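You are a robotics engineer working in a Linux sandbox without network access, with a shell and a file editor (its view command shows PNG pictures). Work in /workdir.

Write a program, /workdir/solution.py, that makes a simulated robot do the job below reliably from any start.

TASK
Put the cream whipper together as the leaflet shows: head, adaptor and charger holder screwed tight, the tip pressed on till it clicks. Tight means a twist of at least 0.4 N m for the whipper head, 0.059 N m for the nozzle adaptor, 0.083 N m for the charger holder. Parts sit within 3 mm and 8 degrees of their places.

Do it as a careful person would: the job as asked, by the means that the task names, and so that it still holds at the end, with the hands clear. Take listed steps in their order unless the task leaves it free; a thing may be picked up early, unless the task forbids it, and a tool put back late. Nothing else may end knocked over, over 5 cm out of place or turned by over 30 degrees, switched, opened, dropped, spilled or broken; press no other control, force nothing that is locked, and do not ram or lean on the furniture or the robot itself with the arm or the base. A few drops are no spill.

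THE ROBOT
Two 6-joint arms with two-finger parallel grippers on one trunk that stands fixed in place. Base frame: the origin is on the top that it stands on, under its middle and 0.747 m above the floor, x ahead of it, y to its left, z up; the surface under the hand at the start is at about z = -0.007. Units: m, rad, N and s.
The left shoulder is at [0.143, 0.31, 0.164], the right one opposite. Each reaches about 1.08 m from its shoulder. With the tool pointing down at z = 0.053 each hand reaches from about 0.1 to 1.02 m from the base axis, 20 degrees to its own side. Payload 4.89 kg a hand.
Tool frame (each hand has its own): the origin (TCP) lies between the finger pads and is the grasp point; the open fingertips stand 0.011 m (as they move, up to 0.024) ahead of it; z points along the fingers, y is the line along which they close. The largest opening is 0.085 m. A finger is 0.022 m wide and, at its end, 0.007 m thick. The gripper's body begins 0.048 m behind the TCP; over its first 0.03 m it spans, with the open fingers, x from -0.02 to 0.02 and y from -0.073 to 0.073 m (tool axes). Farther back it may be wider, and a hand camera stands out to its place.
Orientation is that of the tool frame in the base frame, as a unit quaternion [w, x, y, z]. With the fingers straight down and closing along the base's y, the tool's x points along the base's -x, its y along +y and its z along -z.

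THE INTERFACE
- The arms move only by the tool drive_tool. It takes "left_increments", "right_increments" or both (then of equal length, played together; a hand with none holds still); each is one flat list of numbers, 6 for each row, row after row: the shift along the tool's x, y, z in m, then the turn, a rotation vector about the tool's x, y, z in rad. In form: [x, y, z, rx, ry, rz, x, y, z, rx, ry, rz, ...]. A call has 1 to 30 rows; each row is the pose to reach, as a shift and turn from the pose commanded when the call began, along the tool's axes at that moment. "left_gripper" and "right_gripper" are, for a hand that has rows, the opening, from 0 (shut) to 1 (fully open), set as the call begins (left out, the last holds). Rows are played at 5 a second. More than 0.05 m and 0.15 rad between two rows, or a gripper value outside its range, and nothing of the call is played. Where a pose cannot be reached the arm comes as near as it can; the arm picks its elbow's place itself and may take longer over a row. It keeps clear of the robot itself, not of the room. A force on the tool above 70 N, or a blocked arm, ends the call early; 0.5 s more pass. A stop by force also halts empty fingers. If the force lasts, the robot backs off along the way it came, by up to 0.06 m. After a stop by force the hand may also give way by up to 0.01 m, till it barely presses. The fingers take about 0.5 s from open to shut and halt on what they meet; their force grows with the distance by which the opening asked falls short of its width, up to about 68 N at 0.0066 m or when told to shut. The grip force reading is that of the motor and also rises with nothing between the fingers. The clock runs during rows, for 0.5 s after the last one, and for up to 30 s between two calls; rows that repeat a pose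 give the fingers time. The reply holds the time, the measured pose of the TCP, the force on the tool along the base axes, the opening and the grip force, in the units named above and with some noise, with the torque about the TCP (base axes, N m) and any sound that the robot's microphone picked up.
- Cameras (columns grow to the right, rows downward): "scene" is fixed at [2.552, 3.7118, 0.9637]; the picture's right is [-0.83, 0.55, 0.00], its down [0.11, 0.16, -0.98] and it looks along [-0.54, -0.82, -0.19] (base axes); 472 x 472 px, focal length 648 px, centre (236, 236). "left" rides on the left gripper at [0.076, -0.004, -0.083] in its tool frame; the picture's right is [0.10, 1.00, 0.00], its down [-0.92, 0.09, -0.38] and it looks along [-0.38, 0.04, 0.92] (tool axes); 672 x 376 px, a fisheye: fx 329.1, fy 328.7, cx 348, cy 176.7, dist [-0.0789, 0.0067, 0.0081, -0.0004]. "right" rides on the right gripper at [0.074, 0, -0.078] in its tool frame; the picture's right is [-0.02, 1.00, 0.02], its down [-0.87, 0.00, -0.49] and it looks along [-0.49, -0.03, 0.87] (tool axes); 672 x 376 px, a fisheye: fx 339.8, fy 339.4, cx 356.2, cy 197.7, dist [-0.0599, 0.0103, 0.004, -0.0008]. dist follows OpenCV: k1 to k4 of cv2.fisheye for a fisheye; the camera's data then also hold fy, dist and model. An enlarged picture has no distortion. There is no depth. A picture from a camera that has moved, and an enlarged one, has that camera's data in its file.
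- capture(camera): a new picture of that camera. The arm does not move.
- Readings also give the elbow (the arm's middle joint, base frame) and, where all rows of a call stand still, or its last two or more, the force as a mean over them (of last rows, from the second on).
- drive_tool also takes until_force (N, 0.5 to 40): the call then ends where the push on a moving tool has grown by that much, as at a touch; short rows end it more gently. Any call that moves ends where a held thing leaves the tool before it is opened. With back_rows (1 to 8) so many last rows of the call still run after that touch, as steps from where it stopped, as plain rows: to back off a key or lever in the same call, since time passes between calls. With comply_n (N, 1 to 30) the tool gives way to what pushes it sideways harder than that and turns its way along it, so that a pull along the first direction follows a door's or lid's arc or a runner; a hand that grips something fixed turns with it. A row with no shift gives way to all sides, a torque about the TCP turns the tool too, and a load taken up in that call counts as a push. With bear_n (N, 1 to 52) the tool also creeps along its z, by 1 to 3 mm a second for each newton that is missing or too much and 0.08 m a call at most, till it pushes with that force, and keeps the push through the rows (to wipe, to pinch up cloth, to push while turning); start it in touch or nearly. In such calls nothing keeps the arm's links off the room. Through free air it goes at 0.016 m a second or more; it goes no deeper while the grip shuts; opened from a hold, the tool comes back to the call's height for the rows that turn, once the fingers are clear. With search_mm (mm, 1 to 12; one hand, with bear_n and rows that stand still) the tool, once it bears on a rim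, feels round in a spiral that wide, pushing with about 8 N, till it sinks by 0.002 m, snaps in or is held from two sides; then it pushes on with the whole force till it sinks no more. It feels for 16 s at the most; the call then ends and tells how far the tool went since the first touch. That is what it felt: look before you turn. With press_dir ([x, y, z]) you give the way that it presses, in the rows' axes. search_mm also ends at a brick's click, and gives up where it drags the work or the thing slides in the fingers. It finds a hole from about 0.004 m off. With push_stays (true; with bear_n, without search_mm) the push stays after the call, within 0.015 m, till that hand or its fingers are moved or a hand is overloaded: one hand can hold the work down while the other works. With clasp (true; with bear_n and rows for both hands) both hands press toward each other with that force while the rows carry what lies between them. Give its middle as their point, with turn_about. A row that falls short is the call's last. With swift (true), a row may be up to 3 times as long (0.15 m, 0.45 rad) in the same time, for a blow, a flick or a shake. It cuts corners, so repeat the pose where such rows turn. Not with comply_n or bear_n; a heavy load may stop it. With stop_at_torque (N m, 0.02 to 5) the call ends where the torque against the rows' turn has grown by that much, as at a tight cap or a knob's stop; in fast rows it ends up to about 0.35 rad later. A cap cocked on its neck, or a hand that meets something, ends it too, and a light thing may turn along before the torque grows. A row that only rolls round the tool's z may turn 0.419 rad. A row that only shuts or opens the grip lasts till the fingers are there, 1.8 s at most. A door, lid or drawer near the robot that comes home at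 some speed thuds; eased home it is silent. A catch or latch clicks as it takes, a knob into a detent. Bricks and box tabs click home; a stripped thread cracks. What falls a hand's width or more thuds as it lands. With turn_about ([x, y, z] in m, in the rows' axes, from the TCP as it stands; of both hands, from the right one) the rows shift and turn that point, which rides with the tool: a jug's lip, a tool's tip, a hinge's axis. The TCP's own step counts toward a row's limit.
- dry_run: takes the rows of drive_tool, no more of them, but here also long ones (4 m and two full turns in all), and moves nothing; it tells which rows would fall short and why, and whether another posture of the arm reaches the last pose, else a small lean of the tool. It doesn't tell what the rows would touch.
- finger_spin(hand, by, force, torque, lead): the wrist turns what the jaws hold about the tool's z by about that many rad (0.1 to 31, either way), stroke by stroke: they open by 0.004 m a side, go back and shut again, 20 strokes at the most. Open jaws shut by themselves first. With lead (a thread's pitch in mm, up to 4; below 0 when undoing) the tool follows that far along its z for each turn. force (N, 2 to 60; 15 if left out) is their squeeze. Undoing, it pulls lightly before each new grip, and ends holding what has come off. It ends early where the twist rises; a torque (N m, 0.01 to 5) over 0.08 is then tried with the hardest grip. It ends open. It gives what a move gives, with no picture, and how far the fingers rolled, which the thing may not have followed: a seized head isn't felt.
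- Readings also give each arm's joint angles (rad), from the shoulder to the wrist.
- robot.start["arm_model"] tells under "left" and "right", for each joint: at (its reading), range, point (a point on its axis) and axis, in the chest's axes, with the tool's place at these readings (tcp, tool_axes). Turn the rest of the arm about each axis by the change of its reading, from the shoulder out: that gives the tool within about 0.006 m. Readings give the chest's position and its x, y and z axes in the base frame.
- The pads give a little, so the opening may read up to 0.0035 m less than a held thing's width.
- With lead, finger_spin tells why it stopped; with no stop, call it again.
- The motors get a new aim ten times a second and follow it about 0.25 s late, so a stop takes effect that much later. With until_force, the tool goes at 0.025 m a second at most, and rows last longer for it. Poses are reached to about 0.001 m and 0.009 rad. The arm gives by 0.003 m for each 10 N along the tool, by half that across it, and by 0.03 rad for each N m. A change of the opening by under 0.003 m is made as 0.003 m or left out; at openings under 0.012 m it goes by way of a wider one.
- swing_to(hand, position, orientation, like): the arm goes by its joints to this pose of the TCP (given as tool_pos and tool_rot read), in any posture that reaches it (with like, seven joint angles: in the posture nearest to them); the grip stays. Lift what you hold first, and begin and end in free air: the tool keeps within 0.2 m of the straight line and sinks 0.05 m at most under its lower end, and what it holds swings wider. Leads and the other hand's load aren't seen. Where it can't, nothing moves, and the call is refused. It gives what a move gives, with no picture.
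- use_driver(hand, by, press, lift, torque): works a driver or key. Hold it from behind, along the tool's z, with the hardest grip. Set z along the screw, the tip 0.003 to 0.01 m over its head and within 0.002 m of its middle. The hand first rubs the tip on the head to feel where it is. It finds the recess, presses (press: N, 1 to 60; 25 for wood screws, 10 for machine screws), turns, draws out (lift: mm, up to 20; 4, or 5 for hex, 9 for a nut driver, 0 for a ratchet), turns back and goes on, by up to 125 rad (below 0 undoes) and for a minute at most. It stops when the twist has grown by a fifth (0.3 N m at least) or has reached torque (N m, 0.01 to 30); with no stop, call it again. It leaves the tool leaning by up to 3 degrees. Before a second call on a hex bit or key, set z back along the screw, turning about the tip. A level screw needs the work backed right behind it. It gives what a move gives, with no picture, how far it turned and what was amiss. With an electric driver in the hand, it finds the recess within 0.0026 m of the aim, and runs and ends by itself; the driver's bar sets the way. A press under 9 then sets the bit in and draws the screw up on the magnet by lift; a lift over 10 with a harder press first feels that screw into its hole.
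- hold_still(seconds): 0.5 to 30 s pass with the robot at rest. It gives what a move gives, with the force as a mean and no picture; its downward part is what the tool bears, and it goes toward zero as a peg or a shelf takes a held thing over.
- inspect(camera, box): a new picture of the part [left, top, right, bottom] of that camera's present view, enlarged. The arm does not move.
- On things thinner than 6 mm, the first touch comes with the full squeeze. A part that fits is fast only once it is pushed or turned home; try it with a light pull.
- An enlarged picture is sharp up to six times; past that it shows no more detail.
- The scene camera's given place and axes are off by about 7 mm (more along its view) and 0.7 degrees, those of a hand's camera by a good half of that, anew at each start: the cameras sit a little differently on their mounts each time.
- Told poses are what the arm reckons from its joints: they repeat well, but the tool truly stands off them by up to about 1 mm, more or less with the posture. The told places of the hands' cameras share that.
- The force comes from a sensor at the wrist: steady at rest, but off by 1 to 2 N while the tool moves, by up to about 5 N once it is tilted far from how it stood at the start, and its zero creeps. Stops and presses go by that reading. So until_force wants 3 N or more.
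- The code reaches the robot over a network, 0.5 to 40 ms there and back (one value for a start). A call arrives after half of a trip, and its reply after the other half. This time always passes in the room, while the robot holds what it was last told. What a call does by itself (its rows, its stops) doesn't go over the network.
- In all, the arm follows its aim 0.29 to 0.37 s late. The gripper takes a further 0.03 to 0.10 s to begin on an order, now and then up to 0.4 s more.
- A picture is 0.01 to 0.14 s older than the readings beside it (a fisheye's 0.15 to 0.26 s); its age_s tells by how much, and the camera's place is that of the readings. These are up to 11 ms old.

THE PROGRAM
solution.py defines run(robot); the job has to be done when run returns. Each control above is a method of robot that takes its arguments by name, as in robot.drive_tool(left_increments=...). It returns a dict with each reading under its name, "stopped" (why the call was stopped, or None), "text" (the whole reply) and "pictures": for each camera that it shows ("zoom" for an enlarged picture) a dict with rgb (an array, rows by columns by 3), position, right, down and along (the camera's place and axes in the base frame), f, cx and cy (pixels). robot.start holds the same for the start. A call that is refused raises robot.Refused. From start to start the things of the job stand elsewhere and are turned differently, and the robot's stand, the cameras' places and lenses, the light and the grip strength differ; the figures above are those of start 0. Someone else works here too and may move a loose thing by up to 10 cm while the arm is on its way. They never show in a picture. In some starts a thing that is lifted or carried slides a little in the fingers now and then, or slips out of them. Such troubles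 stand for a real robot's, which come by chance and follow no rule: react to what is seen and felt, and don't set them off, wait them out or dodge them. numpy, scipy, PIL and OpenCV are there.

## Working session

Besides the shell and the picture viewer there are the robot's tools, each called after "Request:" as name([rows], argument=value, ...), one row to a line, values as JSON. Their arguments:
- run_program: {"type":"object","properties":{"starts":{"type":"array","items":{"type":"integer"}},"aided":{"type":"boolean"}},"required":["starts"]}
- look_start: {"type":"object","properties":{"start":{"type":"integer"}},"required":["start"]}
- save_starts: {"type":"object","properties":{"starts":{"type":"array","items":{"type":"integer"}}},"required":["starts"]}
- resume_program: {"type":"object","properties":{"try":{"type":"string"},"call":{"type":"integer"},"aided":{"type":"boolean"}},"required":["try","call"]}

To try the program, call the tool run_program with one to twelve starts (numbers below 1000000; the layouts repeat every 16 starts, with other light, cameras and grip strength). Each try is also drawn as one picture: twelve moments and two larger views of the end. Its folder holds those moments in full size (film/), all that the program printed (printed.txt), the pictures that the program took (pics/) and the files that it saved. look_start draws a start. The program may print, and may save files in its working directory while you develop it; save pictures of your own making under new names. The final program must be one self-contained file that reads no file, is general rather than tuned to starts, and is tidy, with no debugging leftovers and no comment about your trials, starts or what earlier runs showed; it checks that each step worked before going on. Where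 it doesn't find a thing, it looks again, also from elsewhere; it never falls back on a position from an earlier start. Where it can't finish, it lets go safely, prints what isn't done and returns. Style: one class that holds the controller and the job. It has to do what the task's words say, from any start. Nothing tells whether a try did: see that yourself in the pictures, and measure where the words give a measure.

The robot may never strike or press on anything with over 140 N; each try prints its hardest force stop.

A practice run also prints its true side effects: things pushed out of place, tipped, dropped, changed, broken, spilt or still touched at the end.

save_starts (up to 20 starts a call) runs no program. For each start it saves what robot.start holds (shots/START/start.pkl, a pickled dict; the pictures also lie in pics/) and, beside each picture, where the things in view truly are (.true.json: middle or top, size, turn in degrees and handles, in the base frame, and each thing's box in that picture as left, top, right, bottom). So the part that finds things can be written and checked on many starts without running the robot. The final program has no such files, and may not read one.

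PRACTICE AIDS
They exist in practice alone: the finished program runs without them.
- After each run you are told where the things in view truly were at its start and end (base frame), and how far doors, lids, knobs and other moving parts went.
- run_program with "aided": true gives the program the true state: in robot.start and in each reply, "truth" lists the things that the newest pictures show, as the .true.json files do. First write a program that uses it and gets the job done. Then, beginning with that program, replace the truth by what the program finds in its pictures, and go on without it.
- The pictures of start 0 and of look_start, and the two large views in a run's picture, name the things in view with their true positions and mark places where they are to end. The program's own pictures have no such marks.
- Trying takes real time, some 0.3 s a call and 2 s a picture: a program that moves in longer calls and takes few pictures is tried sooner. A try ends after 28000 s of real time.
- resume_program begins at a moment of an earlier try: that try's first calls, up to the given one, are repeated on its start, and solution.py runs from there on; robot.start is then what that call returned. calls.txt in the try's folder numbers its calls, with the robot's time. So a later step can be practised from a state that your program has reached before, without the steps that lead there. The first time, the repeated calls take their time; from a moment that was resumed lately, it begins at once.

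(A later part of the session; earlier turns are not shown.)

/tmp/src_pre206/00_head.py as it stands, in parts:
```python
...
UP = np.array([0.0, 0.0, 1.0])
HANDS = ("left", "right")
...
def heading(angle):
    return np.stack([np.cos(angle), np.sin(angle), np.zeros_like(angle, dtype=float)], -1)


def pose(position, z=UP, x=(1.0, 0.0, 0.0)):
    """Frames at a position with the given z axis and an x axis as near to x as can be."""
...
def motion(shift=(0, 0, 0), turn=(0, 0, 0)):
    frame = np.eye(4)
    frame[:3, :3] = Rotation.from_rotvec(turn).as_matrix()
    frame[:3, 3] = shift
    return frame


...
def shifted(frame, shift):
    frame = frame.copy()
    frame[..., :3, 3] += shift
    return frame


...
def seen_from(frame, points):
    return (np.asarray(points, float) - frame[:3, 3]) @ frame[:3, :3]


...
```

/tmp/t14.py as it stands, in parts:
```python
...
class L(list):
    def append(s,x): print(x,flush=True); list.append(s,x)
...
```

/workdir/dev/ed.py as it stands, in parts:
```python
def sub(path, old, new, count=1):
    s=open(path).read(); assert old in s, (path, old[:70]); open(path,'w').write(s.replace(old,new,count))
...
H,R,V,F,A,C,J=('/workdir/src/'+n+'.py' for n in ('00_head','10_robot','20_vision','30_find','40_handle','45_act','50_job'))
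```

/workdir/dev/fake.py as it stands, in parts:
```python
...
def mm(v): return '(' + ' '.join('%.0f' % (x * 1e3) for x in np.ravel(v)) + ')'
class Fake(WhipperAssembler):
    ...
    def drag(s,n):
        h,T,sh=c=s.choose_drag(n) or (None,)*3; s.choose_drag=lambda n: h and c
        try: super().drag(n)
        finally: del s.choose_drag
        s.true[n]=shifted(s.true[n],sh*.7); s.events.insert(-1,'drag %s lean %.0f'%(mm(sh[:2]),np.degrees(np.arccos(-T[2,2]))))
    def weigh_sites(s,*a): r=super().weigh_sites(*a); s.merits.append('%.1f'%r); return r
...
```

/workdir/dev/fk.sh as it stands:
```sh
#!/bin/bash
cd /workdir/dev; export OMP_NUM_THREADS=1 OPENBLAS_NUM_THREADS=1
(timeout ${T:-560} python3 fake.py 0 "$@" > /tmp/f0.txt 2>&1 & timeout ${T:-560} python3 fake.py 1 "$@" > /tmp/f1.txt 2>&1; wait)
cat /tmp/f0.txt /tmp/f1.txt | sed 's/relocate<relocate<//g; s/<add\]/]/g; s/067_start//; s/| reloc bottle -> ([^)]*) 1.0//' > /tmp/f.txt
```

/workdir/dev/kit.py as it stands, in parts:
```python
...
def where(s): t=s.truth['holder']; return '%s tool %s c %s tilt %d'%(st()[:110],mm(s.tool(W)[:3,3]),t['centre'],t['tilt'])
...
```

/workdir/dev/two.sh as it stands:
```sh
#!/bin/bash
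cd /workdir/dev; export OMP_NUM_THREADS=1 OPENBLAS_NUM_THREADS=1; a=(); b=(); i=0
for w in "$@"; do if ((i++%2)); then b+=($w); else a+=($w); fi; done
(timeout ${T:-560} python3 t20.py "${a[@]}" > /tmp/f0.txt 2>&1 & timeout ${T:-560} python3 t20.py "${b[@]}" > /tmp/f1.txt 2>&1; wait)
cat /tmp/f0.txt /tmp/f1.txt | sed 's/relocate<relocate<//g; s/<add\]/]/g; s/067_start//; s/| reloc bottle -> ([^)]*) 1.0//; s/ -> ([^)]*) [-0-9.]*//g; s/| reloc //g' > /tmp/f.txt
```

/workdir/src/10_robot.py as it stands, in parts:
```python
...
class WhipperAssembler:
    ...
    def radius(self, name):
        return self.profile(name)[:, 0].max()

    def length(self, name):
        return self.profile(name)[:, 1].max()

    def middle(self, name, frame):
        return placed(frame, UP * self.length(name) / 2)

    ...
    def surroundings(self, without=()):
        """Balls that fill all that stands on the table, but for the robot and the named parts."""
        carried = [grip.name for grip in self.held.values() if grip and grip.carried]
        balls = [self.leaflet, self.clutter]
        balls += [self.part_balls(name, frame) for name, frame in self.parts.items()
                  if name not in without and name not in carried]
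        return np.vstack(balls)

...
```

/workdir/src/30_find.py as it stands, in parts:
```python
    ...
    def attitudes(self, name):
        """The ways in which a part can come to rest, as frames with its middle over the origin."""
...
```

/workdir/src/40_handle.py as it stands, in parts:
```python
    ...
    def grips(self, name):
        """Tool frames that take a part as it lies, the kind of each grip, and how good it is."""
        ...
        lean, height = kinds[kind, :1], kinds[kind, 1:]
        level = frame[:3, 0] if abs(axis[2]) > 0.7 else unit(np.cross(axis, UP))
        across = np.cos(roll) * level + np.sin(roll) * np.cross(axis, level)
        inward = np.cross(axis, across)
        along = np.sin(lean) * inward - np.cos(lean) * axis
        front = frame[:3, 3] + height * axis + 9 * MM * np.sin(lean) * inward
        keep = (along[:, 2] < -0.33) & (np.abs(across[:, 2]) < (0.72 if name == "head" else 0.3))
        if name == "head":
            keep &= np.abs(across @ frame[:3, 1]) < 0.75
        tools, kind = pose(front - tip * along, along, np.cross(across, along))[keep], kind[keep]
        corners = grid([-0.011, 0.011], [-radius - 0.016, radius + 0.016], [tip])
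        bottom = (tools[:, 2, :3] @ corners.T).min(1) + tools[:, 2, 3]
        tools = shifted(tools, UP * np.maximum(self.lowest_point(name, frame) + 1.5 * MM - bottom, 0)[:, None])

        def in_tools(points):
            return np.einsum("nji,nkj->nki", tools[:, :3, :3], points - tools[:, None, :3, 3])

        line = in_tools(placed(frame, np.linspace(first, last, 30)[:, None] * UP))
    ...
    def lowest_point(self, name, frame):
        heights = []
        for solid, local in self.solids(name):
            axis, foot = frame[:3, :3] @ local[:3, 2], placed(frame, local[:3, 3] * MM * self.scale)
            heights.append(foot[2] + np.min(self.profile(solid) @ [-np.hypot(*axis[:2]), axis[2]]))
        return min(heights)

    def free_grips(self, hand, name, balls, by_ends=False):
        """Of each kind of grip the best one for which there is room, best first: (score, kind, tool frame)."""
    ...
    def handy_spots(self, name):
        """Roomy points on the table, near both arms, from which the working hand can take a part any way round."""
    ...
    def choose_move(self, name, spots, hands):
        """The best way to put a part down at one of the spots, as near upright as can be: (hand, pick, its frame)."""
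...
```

```bash
cd /workdir; cat src/10_robot.py
```

```text
MAST = np.vstack([beads((0, 0, 0), (0, 0, 0.03), 0.057), beads((0, 0, 0.08), (-0.09, 0, 0.1), 0.048),
                  beads((-0.04, 0, 0.1), (-0.13, 0, 0.85), 0.042)])


class WhipperAssembler:
    """The controller and the job."""

    def __init__(self, robot):
        self.robot = robot
        self.reading = dict(robot.start)
        self.held = {hand: None for hand in HANDS}
        self.worker = self.helper = self.hold = self.site = None
        self.parts, self.last_seen = {}, {}
        self.fitted = {"bottle": np.eye(4)}
        self.random = np.random.default_rng(0)
        self.variety = 0.0
        self.clicked = False
        self.scale = 1.05
        self.table = -0.005
        self.edge_distance = np.zeros(MAP.shape[:2])
        self.walls = []
        self.leaflet = np.zeros((0, 4))
        self.clutter = np.zeros((0, 4))
        self.lens, self.told_mount, self.mount, self.table_tone = {}, {}, {}, {}
        self.sections = {name: self.section(profile) for name, profile in PROFILES.items()}
        for hand in HANDS:
            picture = robot.start["pictures"].get(hand) or self.call("capture", camera=hand)["pictures"][hand]
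            self.lens[hand] = {key: picture[key] for key in ("f", "fy", "cx", "cy", "dist") if key in picture}
            camera = pose(picture["position"], picture["along"], picture["right"])
            self.told_mount[hand] = self.mount[hand] = np.linalg.inv(self.tool(hand)) @ camera

    # ------------------------------------------------------------------ readings and plain moves

    def call(self, control, **arguments):
        reply = getattr(self.robot, control)(**arguments)
        self.reading.update(reply)
        self.clicked |= "snap" in reply["text"] or "click" in reply["text"]
        return reply

    def tool(self, hand):
        turn = Rotation.from_quat(np.roll(self.reading[hand + "_tool_rot"], -1))
        return motion(self.reading[hand + "_tool_pos"], turn.as_rotvec())

    def joints(self, hand):
        return np.delete(self.reading[hand + "_joint angles"], 2)

    def width(self, hand):
        return self.reading[hand + "_grip_width"]

    def twist(self, hand):
        return self.reading[hand + "_ft_torque"][2]

    def free_hands(self):
        return [hand for hand in HANDS if not self.held[hand]]

    @staticmethod
    def roll_left(hand, q):
        """How far a wrist can still turn clockwise."""
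        return JOINT_HIGH[5] - q[..., 5] * MIRROR[hand][1]

    def drive(self, hand, rows, opening=None, **options):
        options[hand + "_increments"] = np.round(rows, 6).ravel().tolist()
        if opening is not None:
            options[hand + "_gripper"] = float(np.clip(opening / OPEN, 0, 1))
        return self.call("drive_tool", **options)

    def set_jaws(self, hand, opening):
        self.drive(hand, np.zeros((1, 6)), opening)

    def rest(self):
        self.call("hold_still", seconds=0.5)

    def slide(self, hand, goal, speed=0.1, **options):
        """Moves the tool along a straight line."""
        step = step_between(self.tool(hand), goal)
        count = max(np.linalg.norm(step[:3]) * 5 / speed, np.linalg.norm(step[3:]) / 0.13)
        count = int(np.clip(np.ceil(count), 1, 30))
        return self.drive(hand, np.outer(np.arange(1, count + 1) / count, step), **options)

    def lower(self, hand, distance, speed=0.1, **options):
        return self.slide(hand, shifted(self.tool(hand), -UP * distance), speed, **options)

    def withdraw(self, hand, shift):
        """Moves an empty hand away and tells whether it got there; a call ends where the fingers part from a thing."""
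        goal = shifted(self.tool(hand), shift)
        if self.slide(hand, goal)["stopped"]:
            self.slide(hand, goal)
        return np.linalg.norm((goal - self.tool(hand))[:3, 3]) < 5 * MM

    def touch(self, hand, distance, speed=0.012):
        """Lowers the tool until it meets something; tells whether it did."""
        return bool(self.lower(hand, distance, speed, until_force=4)["stopped"])

    def press(self, hand, force, rows=8, **options):
        """Bears straight down."""
        way = (-UP @ self.tool(hand)[:3, :3]).tolist()
        return self.drive(hand, np.zeros((rows, 6)), bear_n=force, press_dir=way, **options)

    def align(self, hand, goal, tolerance=0.35 * MM):
        """Moves along a straight line and takes out what the arm leaves over sideways."""
        if self.slide(hand, goal)["stopped"] or np.linalg.norm((goal - self.tool(hand))[:3, 3]) > 3 * MM:
            raise RuntimeError(f"the {hand} hand did not get there")
        for _ in range(6):
            tool = self.tool(hand)
            miss = (goal - tool)[:3, 3] * [1, 1, 0]
            if np.linalg.norm(miss) < tolerance:
                break
            self.drive(hand, [np.r_[0.7 * miss @ tool[:3, :3], 0, 0, 0]] * 2)
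            tolerance += 0.04 * MM

    def turn(self, hand, centre, angle, sink=0.0, **options):
        """Turns the tool clockwise about the vertical through a point."""
        tool = self.tool(hand)
        down, count = -UP @ tool[:3, :3], int(np.ceil(abs(angle) / 0.1))
        rows = np.outer(np.arange(1, count + 1) / count, np.r_[down * sink, down * angle])
        return self.drive(hand, rows, turn_about=seen_from(tool, centre).tolist(), **options)

    def roll(self, hand, angle, opening=None):
        """Turns the wrist clockwise."""
        count = int(np.ceil(abs(angle) / 0.4))
        return self.drive(hand, np.outer(np.arange(1, count + 1) / count, (0, 0, 0, 0, 0, angle)), opening)

    def follow(self, hand, route):
        """Plays a finely sampled route of joint angles as rows."""
        frames = self.skeleton(hand, route)[0]
        steps = step_between(frames[:-1], frames[1:])
        effort = np.max([np.linalg.norm(steps[:, :3], axis=1) / 0.04, np.linalg.norm(steps[:, 3:], axis=1) / 0.11,
                         np.abs(np.diff(route, axis=0)).max(1) / 0.15], axis=0)
        effort = np.concatenate([[0], np.cumsum(effort + 1e-9)])
        marks = np.linspace(0, effort[-1], int(np.ceil(effort[-1])) + 1)[1:]
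        route = np.column_stack([np.interp(marks, effort, q) for q in route.T])
        route[:, 4] = np.copysign(np.maximum(np.abs(route[:, 4]), 0.025), route[:, 4])
        frames = self.skeleton(hand, route)[0]
        for first in range(0, len(frames), 18):
            chunk = frames[first:first + 18]
            reply = self.drive(hand, step_between(self.tool(hand), chunk))
            if reply["stopped"] or np.linalg.norm(self.tool(hand)[:3, 3] - chunk[-1, :3, 3]) > 0.008:
                raise RuntimeError(f"the {hand} arm did not get through")
        if np.abs(self.joints(hand) - route[-1]).max() > 0.2:
            raise RuntimeError(f"the {hand} arm took another posture")

    # ------------------------------------------------------------------ the arms' geometry

    @staticmethod
    def skeleton(hand, q):
        """Tool frames and links (start, end, radius that the arms keep clear) for rows of joint angles."""
        q = np.atleast_2d(q)
        ahead, side = heading(q[:, 0]), heading(q[:, 0] + np.pi / 2)

        def leaning(angle):
            return np.sin(angle)[:, None] * ahead + np.cos(angle)[:, None] * UP

        pitch = q[:, 1] + q[:, 2] - q[:, 3]
        shoulder = np.tile(SHOULDER, (len(q), 1))
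        elbow = shoulder + UPPER_ARM * leaning(q[:, 1])
        wrist = elbow + FOREARM * leaning(q[:, 1] + q[:, 2])
        link = leaning(pitch + np.pi / 2)
        knuckle = wrist + WRIST_SIDE * side
        centre = knuckle + WRIST_LINK * link
        z = np.sin(q[:, 4:5]) * leaning(pitch + np.pi) + np.cos(q[:, 4:5]) * side
        x = -link * np.cos(q[:, 5:]) - np.cross(z, link) * np.sin(q[:, 5:])
        links = [(shoulder - 0.13 * UP, shoulder, 0.1),
                 (shoulder + 0.04 * side, shoulder + 0.15 * side, 0.088),
                 (shoulder + 0.15 * side, elbow + 0.15 * side, 0.076),
                 (elbow + 0.02 * side, elbow + 0.16 * side, 0.095),
                 (elbow + 0.007 * side, wrist + 0.007 * side, 0.058),
                 (wrist - 0.005 * side, wrist + 0.08 * side, 0.064),
                 (knuckle - 0.022 * link, centre, 0.042),
                 (centre - 0.022 * z, centre + 0.12 * z, 0.042)]
        mirror = MIRROR[hand]
        frames = pose((centre + HAND_LENGTH * z) * mirror, z * mirror, x * mirror)
        return frames, [(a * mirror, b * mirror, radius) for a, b, radius in links]

    @staticmethod
    def solve(hand, frames, flip=1):
        """Joint angles for tool frames, with the wrist flipped if flip is -1; NaN where they are hard to reach."""
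        frames = np.reshape(frames, (-1, 4, 4))
        x, z, position = (frames[:, :3, column] * MIRROR[hand] for column in (0, 2, 3))
        centre = position - HAND_LENGTH * z - SHOULDER
        radius = np.hypot(centre[:, 0], centre[:, 1])
        with np.errstate(invalid="ignore"):
            base = np.arctan2(centre[:, 1], centre[:, 0]) - np.arcsin(WRIST_SIDE / radius)
            ahead, side = heading(base), heading(base + np.pi / 2)
            pitch = np.arctan2(-flip * np.sum(z * ahead, 1), -flip * z[:, 2])
            link = np.cos(pitch)[:, None] * ahead - np.sin(pitch)[:, None] * UP
            wrist = centre - WRIST_LINK * link
            out, up = np.sum(wrist * ahead, 1), wrist[:, 2]
            elbow = np.arccos((out ** 2 + up ** 2 - UPPER_ARM ** 2 - FOREARM ** 2) / (2 * UPPER_ARM * FOREARM))
            lift = np.arctan2(out, up) - np.arctan2(FOREARM * np.sin(elbow), UPPER_ARM + FOREARM * np.cos(elbow))
            roll = np.arctan2(-np.sum(x * np.cross(z, link), 1), -np.sum(x * link, 1))
            q = np.column_stack([base, lift, elbow, lift + elbow - pitch, np.arccos(np.sum(z * side, 1)), roll])
            q[~(np.all((q >= JOINT_LOW) & (q <= JOINT_HIGH), 1) & (radius > 0.17))] = np.nan
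        q[:, 4] *= flip
        return q

    @staticmethod
    def fingertip(opening):
        """How far the fingertips stand ahead of the tool's origin."""
        return np.sqrt(0.0572 ** 2 - (opening / 2 - 0.0055) ** 2) - 0.0323

    def hand_boxes(self, hand, opening, closed=None):
        """The hand as boxes (low corner, high corner), with the fingers anywhere from opening to closed."""
        opening = min(opening, OPEN)
        closed = opening if closed is None else closed
        inner, outer = closed / 2, opening / 2
        near, far = self.fingertip(opening), self.fingertip(closed)
        finger = np.array([[(-0.011, inner, near - 0.038), (0.011, outer + 0.0075, far)],
                           [(-0.008, inner, near - 0.038), (0.008, outer + 0.014, far - 0.004)],
                           [(-0.0135, inner, near - 0.055), (0.0135, outer + 0.031, far - 0.041)],
                           [(-0.0195, inner + 0.003, near - 0.065), (0.0195, outer + 0.016, far - 0.038)]])
        twin = np.sort(finger * [1, -1, 1], axis=1)
        camera = placed(self.mount[hand], (0, 0, -0.016))
        body = [[(-0.02, -0.074, -0.1), (0.02, 0.074, -0.048)],
                [(-0.038, -0.044, -0.13), (0.038, 0.044, -0.1)],
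                [(-0.056, -0.018, -0.124), (-0.03, 0.018, -0.085)],
                [camera - 0.018, camera + 0.018]]
        return np.concatenate([finger, twin, body])

    def arm_balls(self, hand, q=None, opening=None):
        frames, links = self.skeleton(hand, self.joints(hand) if q is None else q)
        balls = [beads(a[0], b[0], radius + 0.008) for a, b, radius in links]
        for low, high in self.hand_boxes(hand, self.width(hand) if opening is None else opening):
            radius = min(0.012, np.min(high - low) / 2)
            axes = [np.linspace(a + radius, b - radius, int((b - a) / 0.02) + 1) for a, b in zip(low, high)]
            points = placed(frames[0], grid(*axes))
            balls.append(np.column_stack([points, np.full(len(points), radius + 0.004)]))
        return np.vstack(balls)

    def profile(self, name):
        return np.array(PROFILES[name]) * MM * self.scale

    def radius(self, name):
        return self.profile(name)[:, 0].max()

    def length(self, name):
        return self.profile(name)[:, 1].max()

    def middle(self, name, frame):
        return placed(frame, UP * self.length(name) / 2)

    def part_balls(self, name, frame):
        radius, length = self.radius(name), self.length(name)
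        if radius < 0.018:
            balls = beads(UP * radius * 0.5, UP * (length - radius * 0.6), radius * 1.05)
        else:
            small = min(length / 2, 0.01)
            heights = np.linspace(small, length - small, int(length / 0.012) + 1)
            radii = np.where(heights > 0.108 * self.scale, self.radius("gasket"), radius) - small
            ring = heading(np.arange(14) * np.pi / 7)
            balls = np.array([(*(r * way + h * UP), small * 1.1) for r, h in zip(radii, heights) for way in ring])
        if name == "head":
            extras = [beads(a, b, 5) for a, b in zip(LEVER, LEVER[1:])]
            extras += [(PORTS["valve port"], 0, 33, 7), (PORTS["gas port"], 0, 30, 9.5)]
            balls = np.vstack([balls, np.vstack(extras) * MM * self.scale])
        return np.column_stack([placed(frame, balls[:, :3]), balls[:, 3]])

    def surroundings(self, without=()):
        """Balls that fill all that stands on the table, but for the robot and the named parts."""
        carried = [grip.name for grip in self.held.values() if grip and grip.carried]
        balls = [self.leaflet, self.clutter]
        balls += [self.part_balls(name, frame) for name, frame in self.parts.items()
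                  if name not in without and name not in carried]
        return np.vstack(balls)

    def obstacles(self, hand, without=()):
        return np.vstack([self.surroundings(without), self.arm_balls(OTHER[hand])])

    def floor(self, points):
        """The height of the table, or of an arm's foot plate, under points."""
        ahead, aside = points[..., 0] - SHOULDER[0], np.abs(points[..., 1]) + SHOULDER[1]
        return self.table + 0.012 * (np.maximum(np.abs(ahead), np.abs(aside)) < 0.093)

    def clearance(self, hand, q, balls, opening=None, closed=None, load=None, table_slack=0.0):
        """The room that is left round an arm for each row of joint angles, up to 0.05 m; below 0 it touches."""
        q = np.atleast_2d(q)
        result = np.full(len(q), -1.0)
        valid = ~np.isnan(q[:, 0])
        if not valid.any():
            return result
        frames, links = self.skeleton(hand, q[valid])
        boxes = self.hand_boxes(hand, self.width(hand) if opening is None else opening, closed)
        balls = np.vstack([MAST, balls])
        centres, radii = balls[:, :3], balls[:, 3]
        squares = np.sum(centres ** 2, 1)

        def to_base(points):
            return np.einsum("nij,kj->nki", frames[:, :3, :3], points) + frames[:, None, :3, 3]

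        def squared_distance(a):
            return np.maximum(squares - 2 * a @ centres.T + np.sum(a * a, 1)[:, None], 0)

        corners = np.vstack([grid(*box.T) for box in boxes])
        slack, corners = table_slack * (corners[:, 2] > 0), to_base(corners)
        gaps = [np.full(len(frames), 0.05), (corners[..., 2] - self.floor(corners) + slack).min(1)]
        gaps += [distance - (corners @ normal).max(1) for normal, distance in self.walls]
        for a, b, radius in links[1:]:
            span = np.linalg.norm(b[0] - a[0])
            along = (b - a) @ centres.T / span - np.sum(a * (b - a), 1)[:, None] / span
            nearest = np.clip(along, 0, span)
            distance = np.sqrt(np.maximum(squared_distance(a) - nearest * (2 * along - nearest), 0))
            distance[:, :len(MAST)] += max(radius - THICKEST, 0)
            gaps.append((distance - radii).min(1) - radius - 0.006)
            gaps.append(np.minimum(a[:, 2], b[:, 2]) - radius - self.table - 0.015)
            gaps += [d - np.maximum(a @ normal, b @ normal) - min(radius, THICKEST) for normal, d in self.walls]
        outer = np.concatenate([corners] + [np.stack([a, (a + b) / 2, b], 1) for a, b, _ in links[5:]], 1)
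        padding = np.r_[np.full(corners.shape[1], 0.004), np.full(9, 0.045)]
        for index, (a, b, radius) in enumerate(links[:5]):
            count = corners.shape[1] if index == 4 else len(padding)
            offset, span = outer[:, :count] - a[:, None], (b - a)[:, None]
            part = np.clip(np.sum(offset * span, 2) / np.sum(span * span, 2), 0, 1)
            gaps.append((np.linalg.norm(offset - part[..., None] * span, axis=2) - padding[:count]).min(1) - radius)
        gap = np.min(gaps, 0)
        rows, near = np.nonzero(squared_distance(to_base([(0.02, 0, -0.06)])[:, 0]) < (radii + 0.15) ** 2)
        local = np.einsum("nji,nj->ni", frames[rows, :3, :3], centres[near] - frames[rows, :3, 3])
        for low, high in boxes:
            np.minimum.at(gap, rows, np.linalg.norm(local - np.clip(local, low, high), axis=1) - radii[near])
        if load is not None:
            for point, radius in zip(to_base(load[:, :3]).transpose(1, 0, 2), load[:, 3]):
                gap = np.minimum(gap, (np.sqrt(squared_distance(point)) - radii).min(1) - radius)
                gap = np.minimum(gap, point[:, 2] - radius - self.floor(point) + table_slack)
        result[valid] = gap
        return result

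    def load(self, hand):
        grip = self.held[hand]
        return self.part_balls(grip.name, grip.frame) if grip else None

    # ------------------------------------------------------------------ routes

    @staticmethod
    def joint_line(a, b):
        return np.linspace(a, b, int(np.max(np.abs(b - a) * JOINT_WEIGHT) / 0.025) + 2)

    def straight_line(self, hand, q, shift):
        steps = np.linspace(0, 1, int(np.linalg.norm(shift) / 0.012) + 2)[1:, None] * shift
        frames = shifted(np.tile(self.skeleton(hand, q)[0], (len(steps), 1, 1)), steps)
        return np.vstack([q, self.solve(hand, frames, np.sign(q[4]))])

    @staticmethod
    def trackable(q):
        """Whether the arm keeps to a route of joint angles when it is given the tool's poses."""
        lift, elbow, wrist, bend = q.T[1:5]
        out = UPPER_ARM * np.sin(lift) + FOREARM * np.sin(lift + elbow) + WRIST_LINK * np.cos(lift + elbow - wrist)
        change = np.abs(q[-1] - q[0])
        return out.min() >= min(0.11, out[0]) and (np.abs(bend).min() > 0.15 or change[4] > 0.4 * change.max())

    def waypoints(self, a, b, count):
        """Postures scattered round the way from a to b, some near it and some far off."""
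        spread = np.linspace(0.3, 2, count)[:, None] * [0.5, 0.4, 0.5, 0.3, 0.4, 0.6]
        offsets = self.random.normal(size=(count, 6)) * spread
        offsets[:, 3] += offsets[:, 1] + offsets[:, 2]
        q = a + (b - a) * np.clip(self.random.uniform(-0.3, 1.3, (count, 6)), 0, 1) + offsets
        unflipped = np.where(np.arange(6) == 4, np.abs(q), q)
        return q[np.all((unflipped > JOINT_LOW) & (unflipped < JOINT_HIGH), 1)]

    def shortest_way(self, starts, goals, between, passable):
        """The indices of a start and a goal, and the shortest passable route from one to the other; or None."""
        nodes = np.vstack([starts, goals, between])
        costs = np.linalg.norm((nodes[:, None] - nodes) * JOINT_WEIGHT, axis=2) + 0.2
        first, ends = np.arange(len(starts)), np.arange(len(goals)) + len(starts)
        costs[first] += costs[0, first, None]
        costs[:, ends] += costs[ends[0], ends]
        for _ in range(600):
            totals, previous, _ = dijkstra(costs, indices=first, min_only=True, return_predecessors=True)
            path = [ends[np.argmin(totals[ends])]]
            if np.isinf(totals[path[0]]):
                break
            while previous[path[0]] >= 0:
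                path.insert(0, previous[path[0]])
            lines = {(a, b): self.joint_line(nodes[a], nodes[b]) for a, b in zip(path, path[1:])}
            blocked = [edge for edge, line in lines.items() if not passable(line)]
            if not blocked:
                return path[0], path[-1] - len(starts), np.vstack(list(lines.values()))
            costs[tuple(np.transpose(blocked))] = np.inf
        return None

    def plan(self, hand, start, goal, balls, low=False):
        """A free route between two postures: up, across and down; None if there is none."""
        load = self.load(hand)
        heights = self.skeleton(hand, [start, goal])[0][:, 2, 3]
        room = self.clearance(hand, [start, goal], balls, load=load)
        if room[1] < 0:
            return None

        def legs(end):
            lowest = heights.min() if low else max(heights.min(), self.table + 0.17)
            found = {}
            for rise in lowest - heights[end] + np.array([0, 0.05, 0.1, 0.16, 0.24, 0.34]):
                line = self.straight_line(hand, (start, goal)[end], UP * max(rise, 0))
                free = self.clearance(hand, line, balls, load=load) >= min(room[end], wanted / 2) - MM
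                count = max(np.argmin(np.append(free, False)), 1)
                found.setdefault(count, line[:count])
            return list(found.values())

        def passable(line):
            if not self.trackable(line):
                return False
            if self.clearance(hand, line[::5], balls, load=load).min() < min(room[0], 0) - MM:
                return False
            gap = self.clearance(hand, line, balls, load=load)
            ramp = np.arange(len(gap)) * 0.0005 - 0.002
            return np.all(gap >= np.minimum(wanted, np.minimum(gap[0] + ramp, gap[-1] + ramp[::-1])))

        stages = [(0.04, 30)] * (self.variety > 0) + [(0.02, 0)] + [(0.008, 0)] * low + [(0.02, 150), (0.008, 300)]
        for wanted, count in stages + [(0.002, 100)] * (self.variety > 0.1):
            ups, downs = legs(0), legs(1)
            between = self.waypoints(ups[-1][-1], downs[-1][-1], count)
            between = between[self.clearance(hand, between, balls, load=load) > wanted]
            way = self.shortest_way([up[-1] for up in ups], [down[-1] for down in downs], between, passable)
            if way:
                return np.vstack([ups[way[0]], way[2], downs[way[1]][::-1]])
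        return None

    def travel(self, hand, goal, low=False):
        """Takes the arm to a tool frame or to joint angles; False if no free route leads there."""
        goal = self.solve(hand, goal)[0] if np.ndim(goal) == 2 else goal
        route = None if np.isnan(goal[0]) else self.plan(hand, self.joints(hand), goal, self.obstacles(hand), low)
        if route is not None:
            self.follow(hand, route)
        return route is not None

    def go(self, hand, goal, low=False):
        if not self.travel(hand, goal, low):
            raise RuntimeError(f"the {hand} arm found no free way")

    def parking(self, hand, point=MIDDLE):
        """A posture with the arm drawn up and turned away from a point where the other one works."""
        postures = np.array([(base, -0.2, 0.95, 0.75, np.pi / 2, 0.0) for base in np.linspace(-1.5, 1.2, 10)])
        column = beads(np.r_[point[:2], 0], np.r_[point[:2], 0.4], 0.15)
        merit = (10 * np.minimum(self.clearance(hand, postures, self.surroundings(), OPEN), 0.03)
                 + self.clearance(hand, postures, column, OPEN) - 0.02 * np.abs(postures[:, 0] + 0.3))
        return postures[np.argmax(merit)]

    def park(self, hand, point=MIDDLE):
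        """Takes an idle arm out of the way, after the other one if that bars its way."""
        posture, other = self.parking(hand, point), OTHER[hand]
        if self.held[hand] or np.abs(self.joints(hand) - posture).max() < 0.03 or self.travel(hand, posture):
            return
        if not self.held[other] and self.travel(other, self.parking(other)):
            self.travel(hand, posture)

    def standing_by(self, hand, point=MIDDLE):
        """Balls that fill an arm as it stands while the other one works at a point."""
        return self.arm_balls(hand, None if self.held[hand] else self.parking(hand, point))
```

```bash
cd /workdir/dev; cat > hd.py <<'EOF'
import sys; sys.argv=sys.argv[:1]
exec(open('/workdir/dev/fake.py').read())
m=Fake('1',0); n='head'
kinds={}
for a in m.attitudes(n): kinds.setdefault(tuple(a[2,:3].round(2)),[]).append(a)
for k in list(m.parts):
    if k not in('head',): del m.parts[k]
m.clutter=m.clutter[:0]
for k,A in kinds.items():
    res=[]
    for a in A[::3]:
        m.parts[n]=shifted(a,np.r_[.33,.0,m.table])
        t,kind,mer=m.grips(n)
        fg=[len(m.free_grips(h,n,m.surroundings([n]))) for h in HANDS]
        mv=m.choose_move(n,m.handy_spots(n),HANDS)
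        res.append('%d/%s/%s'%(len(t),fg,mv and '%.1f'%mv[2][2,2]))
    print(np.array(k),' '.join(res),flush=True)
EOF
OMP_NUM_THREADS=1 timeout 550 python3 hd.py
```

```text
[0. 0. 1.] 518/[32, 32]/1.0 518/[32, 32]/1.0 518/[32, 32]/1.0 518/[32, 32]/1.0 518/[32, 32]/1.0 518/[32, 32]/1.0
[ 0.  0. -1.] 628/[40, 40]/0.0 628/[40, 40]/0.0 628/[40, 40]/0.0 628/[40, 40]/0.0 628/[40, 40]/0.0 628/[40, 40]/0.0
[ 0.    0.37 -0.93] 642/[52, 52]/0.8 642/[57, 55]/0.8 642/[52, 52]/0.8 642/[52, 52]/0.8 642/[52, 52]/0.8 642/[57, 57]/0.8
[-0.   -0.37 -0.93] 652/[53, 52]/0.8 652/[53, 52]/0.8 652/[58, 57]/0.8 652/[53, 52]/0.8 652/[58, 55]/0.8 652/[53, 54]/0.8
[ 0.87 -0.5  -0.  ] 150/[76, 67]/1.0 150/[61, 69]/1.0 150/[72, 65]/1.0 150/[76, 76]/1.0 150/[61, 71]/1.0 150/[71, 71]/1.0
[1. 0. 0.] 0/[0, 0]/None 0/[0, 0]/None 0/[0, 0]/None 0/[0, 0]/None 0/[0, 0]/None 0/[0, 0]/None
[0.87 0.5  0.  ] 150/[76, 76]/1.0 150/[63, 73]/1.0 150/[73, 74]/1.0 150/[76, 68]/1.0 150/[59, 66]/1.0 150/[71, 63]/1.0
[0.5  0.87 0.  ] 320/[79, 79]/1.0 320/[75, 74]/1.0 320/[77, 78]/1.0 320/[76, 76]/1.0 320/[73, 74]/1.0 320/[78, 78]/1.0
[0. 1. 0.] 378/[73, 74]/1.0 378/[74, 73]/1.0 378/[79, 79]/1.0 378/[75, 75]/1.0 378/[75, 75]/1.0 378/[79, 79]/1.0
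[-0.5   0.87 -0.  ] 320/[79, 79]/1.0 320/[78, 73]/1.0 320/[74, 73]/1.0 320/[79, 78]/1.0 320/[78, 74]/1.0 320/[74, 74]/1.0
[-0.87  0.5   0.  ] 150/[76, 76]/1.0 150/[63, 70]/1.0 150/[66, 60]/1.0 150/[68, 76]/1.0 150/[73, 73]/1.0 150/[73, 63]/1.0
[-1.  0.  0.] 0/[0, 0]/None 0/[0, 0]/None 0/[0, 0]/None 0/[0, 0]/None 0/[0, 0]/None 0/[0, 0]/None
[-0.87 -0.5   0.  ] 150/[67, 72]/1.0 150/[74, 71]/1.0 150/[71, 61]/1.0 150/[76, 76]/1.0 150/[64, 70]/1.0 150/[69, 61]/1.0
```

```bash
cd /workdir/dev; cat > hd.py <<'EOF'
import sys; sys.argv=sys.argv[:1]
exec(open('/workdir/dev/fake.py').read())
m=Fake('1',0); n='head'
for k in list(m.parts):
    if k not in('head',): del m.parts[k]
m.clutter=m.clutter[:0]
import inspect
for deg in range(-30,31,3):
    up=heading(np.radians(np.array(float(deg))))
    frame = np.linalg.inv(pose(UP * m.length(n) / 2, up, (0.1, 1, 0.2)))
    frame = shifted(frame, -UP * m.lowest_point(n, frame))
    m.parts[n]=shifted(frame,np.r_[.33,.0,m.table])
    t,kind,mer=m.grips(n)
    fg=[len(m.free_grips(h,n,m.surroundings([n]))) for h in HANDS]
    mv=m.choose_move(n,m.handy_spots(n),HANDS)
    print(deg,len(t),fg,mv and ('%.1f'%mv[2][2,2], mv[1][2,:3].round(2), mm(seen_from(mv[1],m.middle(n,m.parts[n])))),flush=True)
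EOF
OMP_NUM_THREADS=1 timeout 550 python3 hd.py
```

```text
-30 150 [76, 67] ('1.0', array([-0.48,  0.26, -0.84]), '(-5 -0 14)')
-27 150 [76, 67] ('1.0', array([-0.48,  0.26, -0.84]), '(-5 0 14)')
-24 66 [60, 51] ('1.0', array([-0.43,  0.5 , -0.75]), '(-2 -3 19)')
-21 66 [60, 51] ('1.0', array([-0.43,  0.5 , -0.75]), '(-2 -3 19)')
-18 66 [60, 51] ('1.0', array([-0.43,  0.5 , -0.75]), '(-2 -3 19)')
-15 66 [60, 51] ('1.0', array([-0.43,  0.5 , -0.75]), '(-2 -3 19)')
-12 66 [60, 51] ('1.0', array([-0.43,  0.5 , -0.75]), '(-2 -3 19)')
-9 0 [0, 0] None
-6 0 [0, 0] None
-3 0 [0, 0] None
0 0 [0, 0] None
3 0 [0, 0] None
6 0 [0, 0] None
9 0 [0, 0] None
12 66 [60, 60] ('1.0', array([-0.43, -0.5 , -0.75]), '(-2 3 19)')
15 66 [60, 60] ('1.0', array([-0.43, -0.5 , -0.75]), '(-2 3 19)')
18 66 [60, 60] ('1.0', array([-0.43, -0.5 , -0.75]), '(-2 3 19)')
21 66 [60, 60] ('1.0', array([-0.43, -0.5 , -0.75]), '(-2 3 19)')
24 66 [60, 60] ('1.0', array([-0.43, -0.5 , -0.75]), '(-2 3 19)')
27 150 [76, 76] ('1.0', array([-0.48, -0.26, -0.84]), '(-5 0 14)')
30 150 [76, 76] ('1.0', array([-0.48, -0.26, -0.84]), '(-5 0 14)')
```

```bash
cd /workdir/dev; rm -rf /tmp/src_092; cp -r ../src /tmp/src_092; python3 - <<'EOF'
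exec(open('ed.py').read())
sub('/workdir/src/40_handle.py',"            keep &= np.abs(across @ frame[:3, 1]) < 0.75\n","            keep &= np.abs(across @ frame[:3, 1]) < np.where(along @ frame[:3, 1] > 0.42, 0.88, 0.75)\n")
sub('/workdir/dev/fake.py',"        s.true[n]=shifted(s.true[n],sh*.7);","        F=s.true[n]; s.true[n]=shifted(F@motion(turn=UP*(np.cross(UP,sh)@F[:3,2])*.5/s.radius(n)*(abs(F[2,2])<.1)),sh*.7);")
EOF
OMP_NUM_THREADS=1 timeout 250 python3 hd.py | cut -c1-100 | sed -n 1,16p;  SLIP=0.25 ATT=16 T=300 ./two.sh 1:2 0:1; cut -c1-600 /tmp/f.txt
```

```text
-30 200 [76, 67] ('1.0', array([-0.5 ,  0.  , -0.87]), '(-5 -0 14)')
-27 150 [76, 67] ('1.0', array([-0.48,  0.26, -0.84]), '(-5 0 14)')
-24 134 [74, 66] ('1.0', array([-0.48,  0.26, -0.84]), '(-5 -0 14)')
-21 116 [68, 62] ('1.0', array([-0.48,  0.26, -0.84]), '(-5 -0 14)')
-18 116 [68, 62] ('1.0', array([-0.48,  0.26, -0.84]), '(-5 -0 14)')
-15 116 [68, 62] ('1.0', array([-0.48,  0.26, -0.84]), '(-5 -0 14)')
-12 66 [60, 51] ('1.0', array([-0.43,  0.5 , -0.75]), '(-2 -3 19)')
-9 54 [54, 49] ('1.0', array([-0.43,  0.5 , -0.75]), '(-2 -3 19)')
-6 42 [42, 39] ('1.0', array([-0.43,  0.5 , -0.75]), '(-2 -3 19)')
-3 42 [42, 39] ('1.0', array([-0.43,  0.5 , -0.75]), '(-2 -3 19)')
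0 42 [42, 39] ('1.0', array([-0.43,  0.5 , -0.75]), '(-2 -3 19)')
3 0 [0, 0] None
6 0 [0, 0] None
9 0 [0, 0] None
12 66 [60, 60] ('1.0', array([-0.43, -0.5 , -0.75]), '(-2 3 19)')
15 66 [60, 60] ('1.0', array([-0.43, -0.5 , -0.75]), '(-2 3 19)')
1 2 OK 552 calls 27s | site right (380 0) 11s [-0.9*1]  | slip head (407 74) up=[-1.  0.  0.] gap 5 head head adaptor | slip holder (260 47) up=[1. 0. 0.] gap 68
0 1 OK 517 calls 19s | site right (205 -35) 5s [-0.7*1]  | slip charger (216 109) up=[1. 0. 0.] gap 5 | slip charger (342 151) up=[1. 0. 0.] gap 86 tip tip
```

```bash
cd /workdir/dev; cp /tmp/src_092/40_handle.py ../src/; SLIP=0.25 ATT=16 T=300 ./two.sh 1:2 0:1; cut -c1-600 /tmp/f.txt; T=270 ./fk.sh 5000 0 cases; grep -c "^OK" /tmp/f.txt; grep -v "^OK" /tmp/f.txt | cut -c1-500
```

```text
1 2 OK 679 calls 34s | site right (380 0) 11s [-0.9*1]  | slip head (407 74) up=[-1.  0.  0.] gap 5 | drag (-15 5) lean 0 head head | slip piston (322 32) up=[1. 0. 0.] gap 20 adaptor | slip adaptor (180 51) up=[1. 0. 0.] gap 21 | slip tip (416 -75) up=[1. 0. 0.] gap 28 tip
0 1 OK 517 calls 19s | site right (205 -35) 5s [-0.7*1]  | slip charger (216 109) up=[1. 0. 0.] gap 5 | slip charger (223 133) up=[1. 0. 0.] gap 21 tip tip
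0
Traceback (most recent call last):
  File "/workdir/dev/fake.py", line 113, in <module>
    if i%2==part: trial(w,seed+i,slip,eval(sys.argv[4]) if len(sys.argv)>4 else None)
                                      ~~~~^^^^^^^^^^^^^
  File "<string>", line 1, in <module>
NameError: name 'cases' is not defined. Did you mean: 'case'?
Traceback (most recent call last):
  File "/workdir/dev/fake.py", line 113, in <module>
    if i%2==part: trial(w,seed+i,slip,eval(sys.argv[4]) if len(sys.argv)>4 else None)
                                      ~~~~^^^^^^^^^^^^^
  File "<string>", line 1, in <module>
NameError: name 'cases' is not defined. Did you mean: 'case'?
```

```bash
cd /workdir/dev; T=500 ./fk.sh 5000 cases; grep -c "^OK" /tmp/f.txt; grep -v "^OK" /tmp/f.txt | cut -c1-700
```

```text
140
FAILED 8 5104 16s slip piston (492 -58) up=[1. 0. 0.] gap 0 | !! no hand gets at the piston [drag<drag<bring] x5
FAILED 108 5025 56s slip tip (54 -73) up=[1. 0. 0.] gap 15 | !! the left arm found no free way [go<drag<drag<bring] | drag (-3 1) lean 40 | reloc tip -> (72 -77) 0.0 | drag (-3 1) lean 40 | reloc tip -> (71 -77) 0.0 | drag (-3 1) lean 40 | reloc tip -> (69 -76) 0.0 | drag (-3 1) lean 40 | reloc tip -> (67 -76) 0.0 | !! no grip takes the tip to its seat [bring] | drag (-3 1) lean 40 | reloc tip -> (65 -76) 0.0 | drag (-3 1) lean 57 | reloc tip -> (64 -75) 0.0 | drag (8 -2) lean 40 | reloc tip -> (69 -76) 0.0 | drag (-3 1) lean 40 | reloc tip -> (67 -76) 0.0 | !! no grip takes the tip to its seat [bring] | drag (8 -2) lean 40 | reloc tip -> (73 -77) 0.0 | drag (-3 1) lean 40 | reloc tip -> (71
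FAILED 96 5037 29s slip tip (54 56) up=[1. 0. 0.] gap 2 | drag (0 0) lean 57 | reloc tip -> (74 56) 0.0 | drag (0 0) lean 57 | reloc tip -> (74 56) 0.0 | drag (0 0) lean 57 | reloc tip -> (75 56) 0.0 | drag (0 0) lean 57 | reloc tip -> (75 56) 0.0 | !! no grip takes the tip to its seat [bring] | drag (0 0) lean 57 | reloc tip -> (75 56) 0.0 | !! no hand gets at the tip [drag<drag<bring] x2 | drag (0 0) lean 57 | reloc tip -> (76 56) 0.0 | drag (0 0) lean 57 | reloc tip -> (76 56) 0.0 | drag (-10 -0) lean 57 | reloc tip -> (69 56) 0.0 | drag (0 0) lean 40 | reloc tip -> (69 56) 0.0 | !! no grip takes the tip to its seat [bring] | drag (0 0) lean 40 | reloc tip -> (70 56) 0.0 | drag (0 0) lean
```

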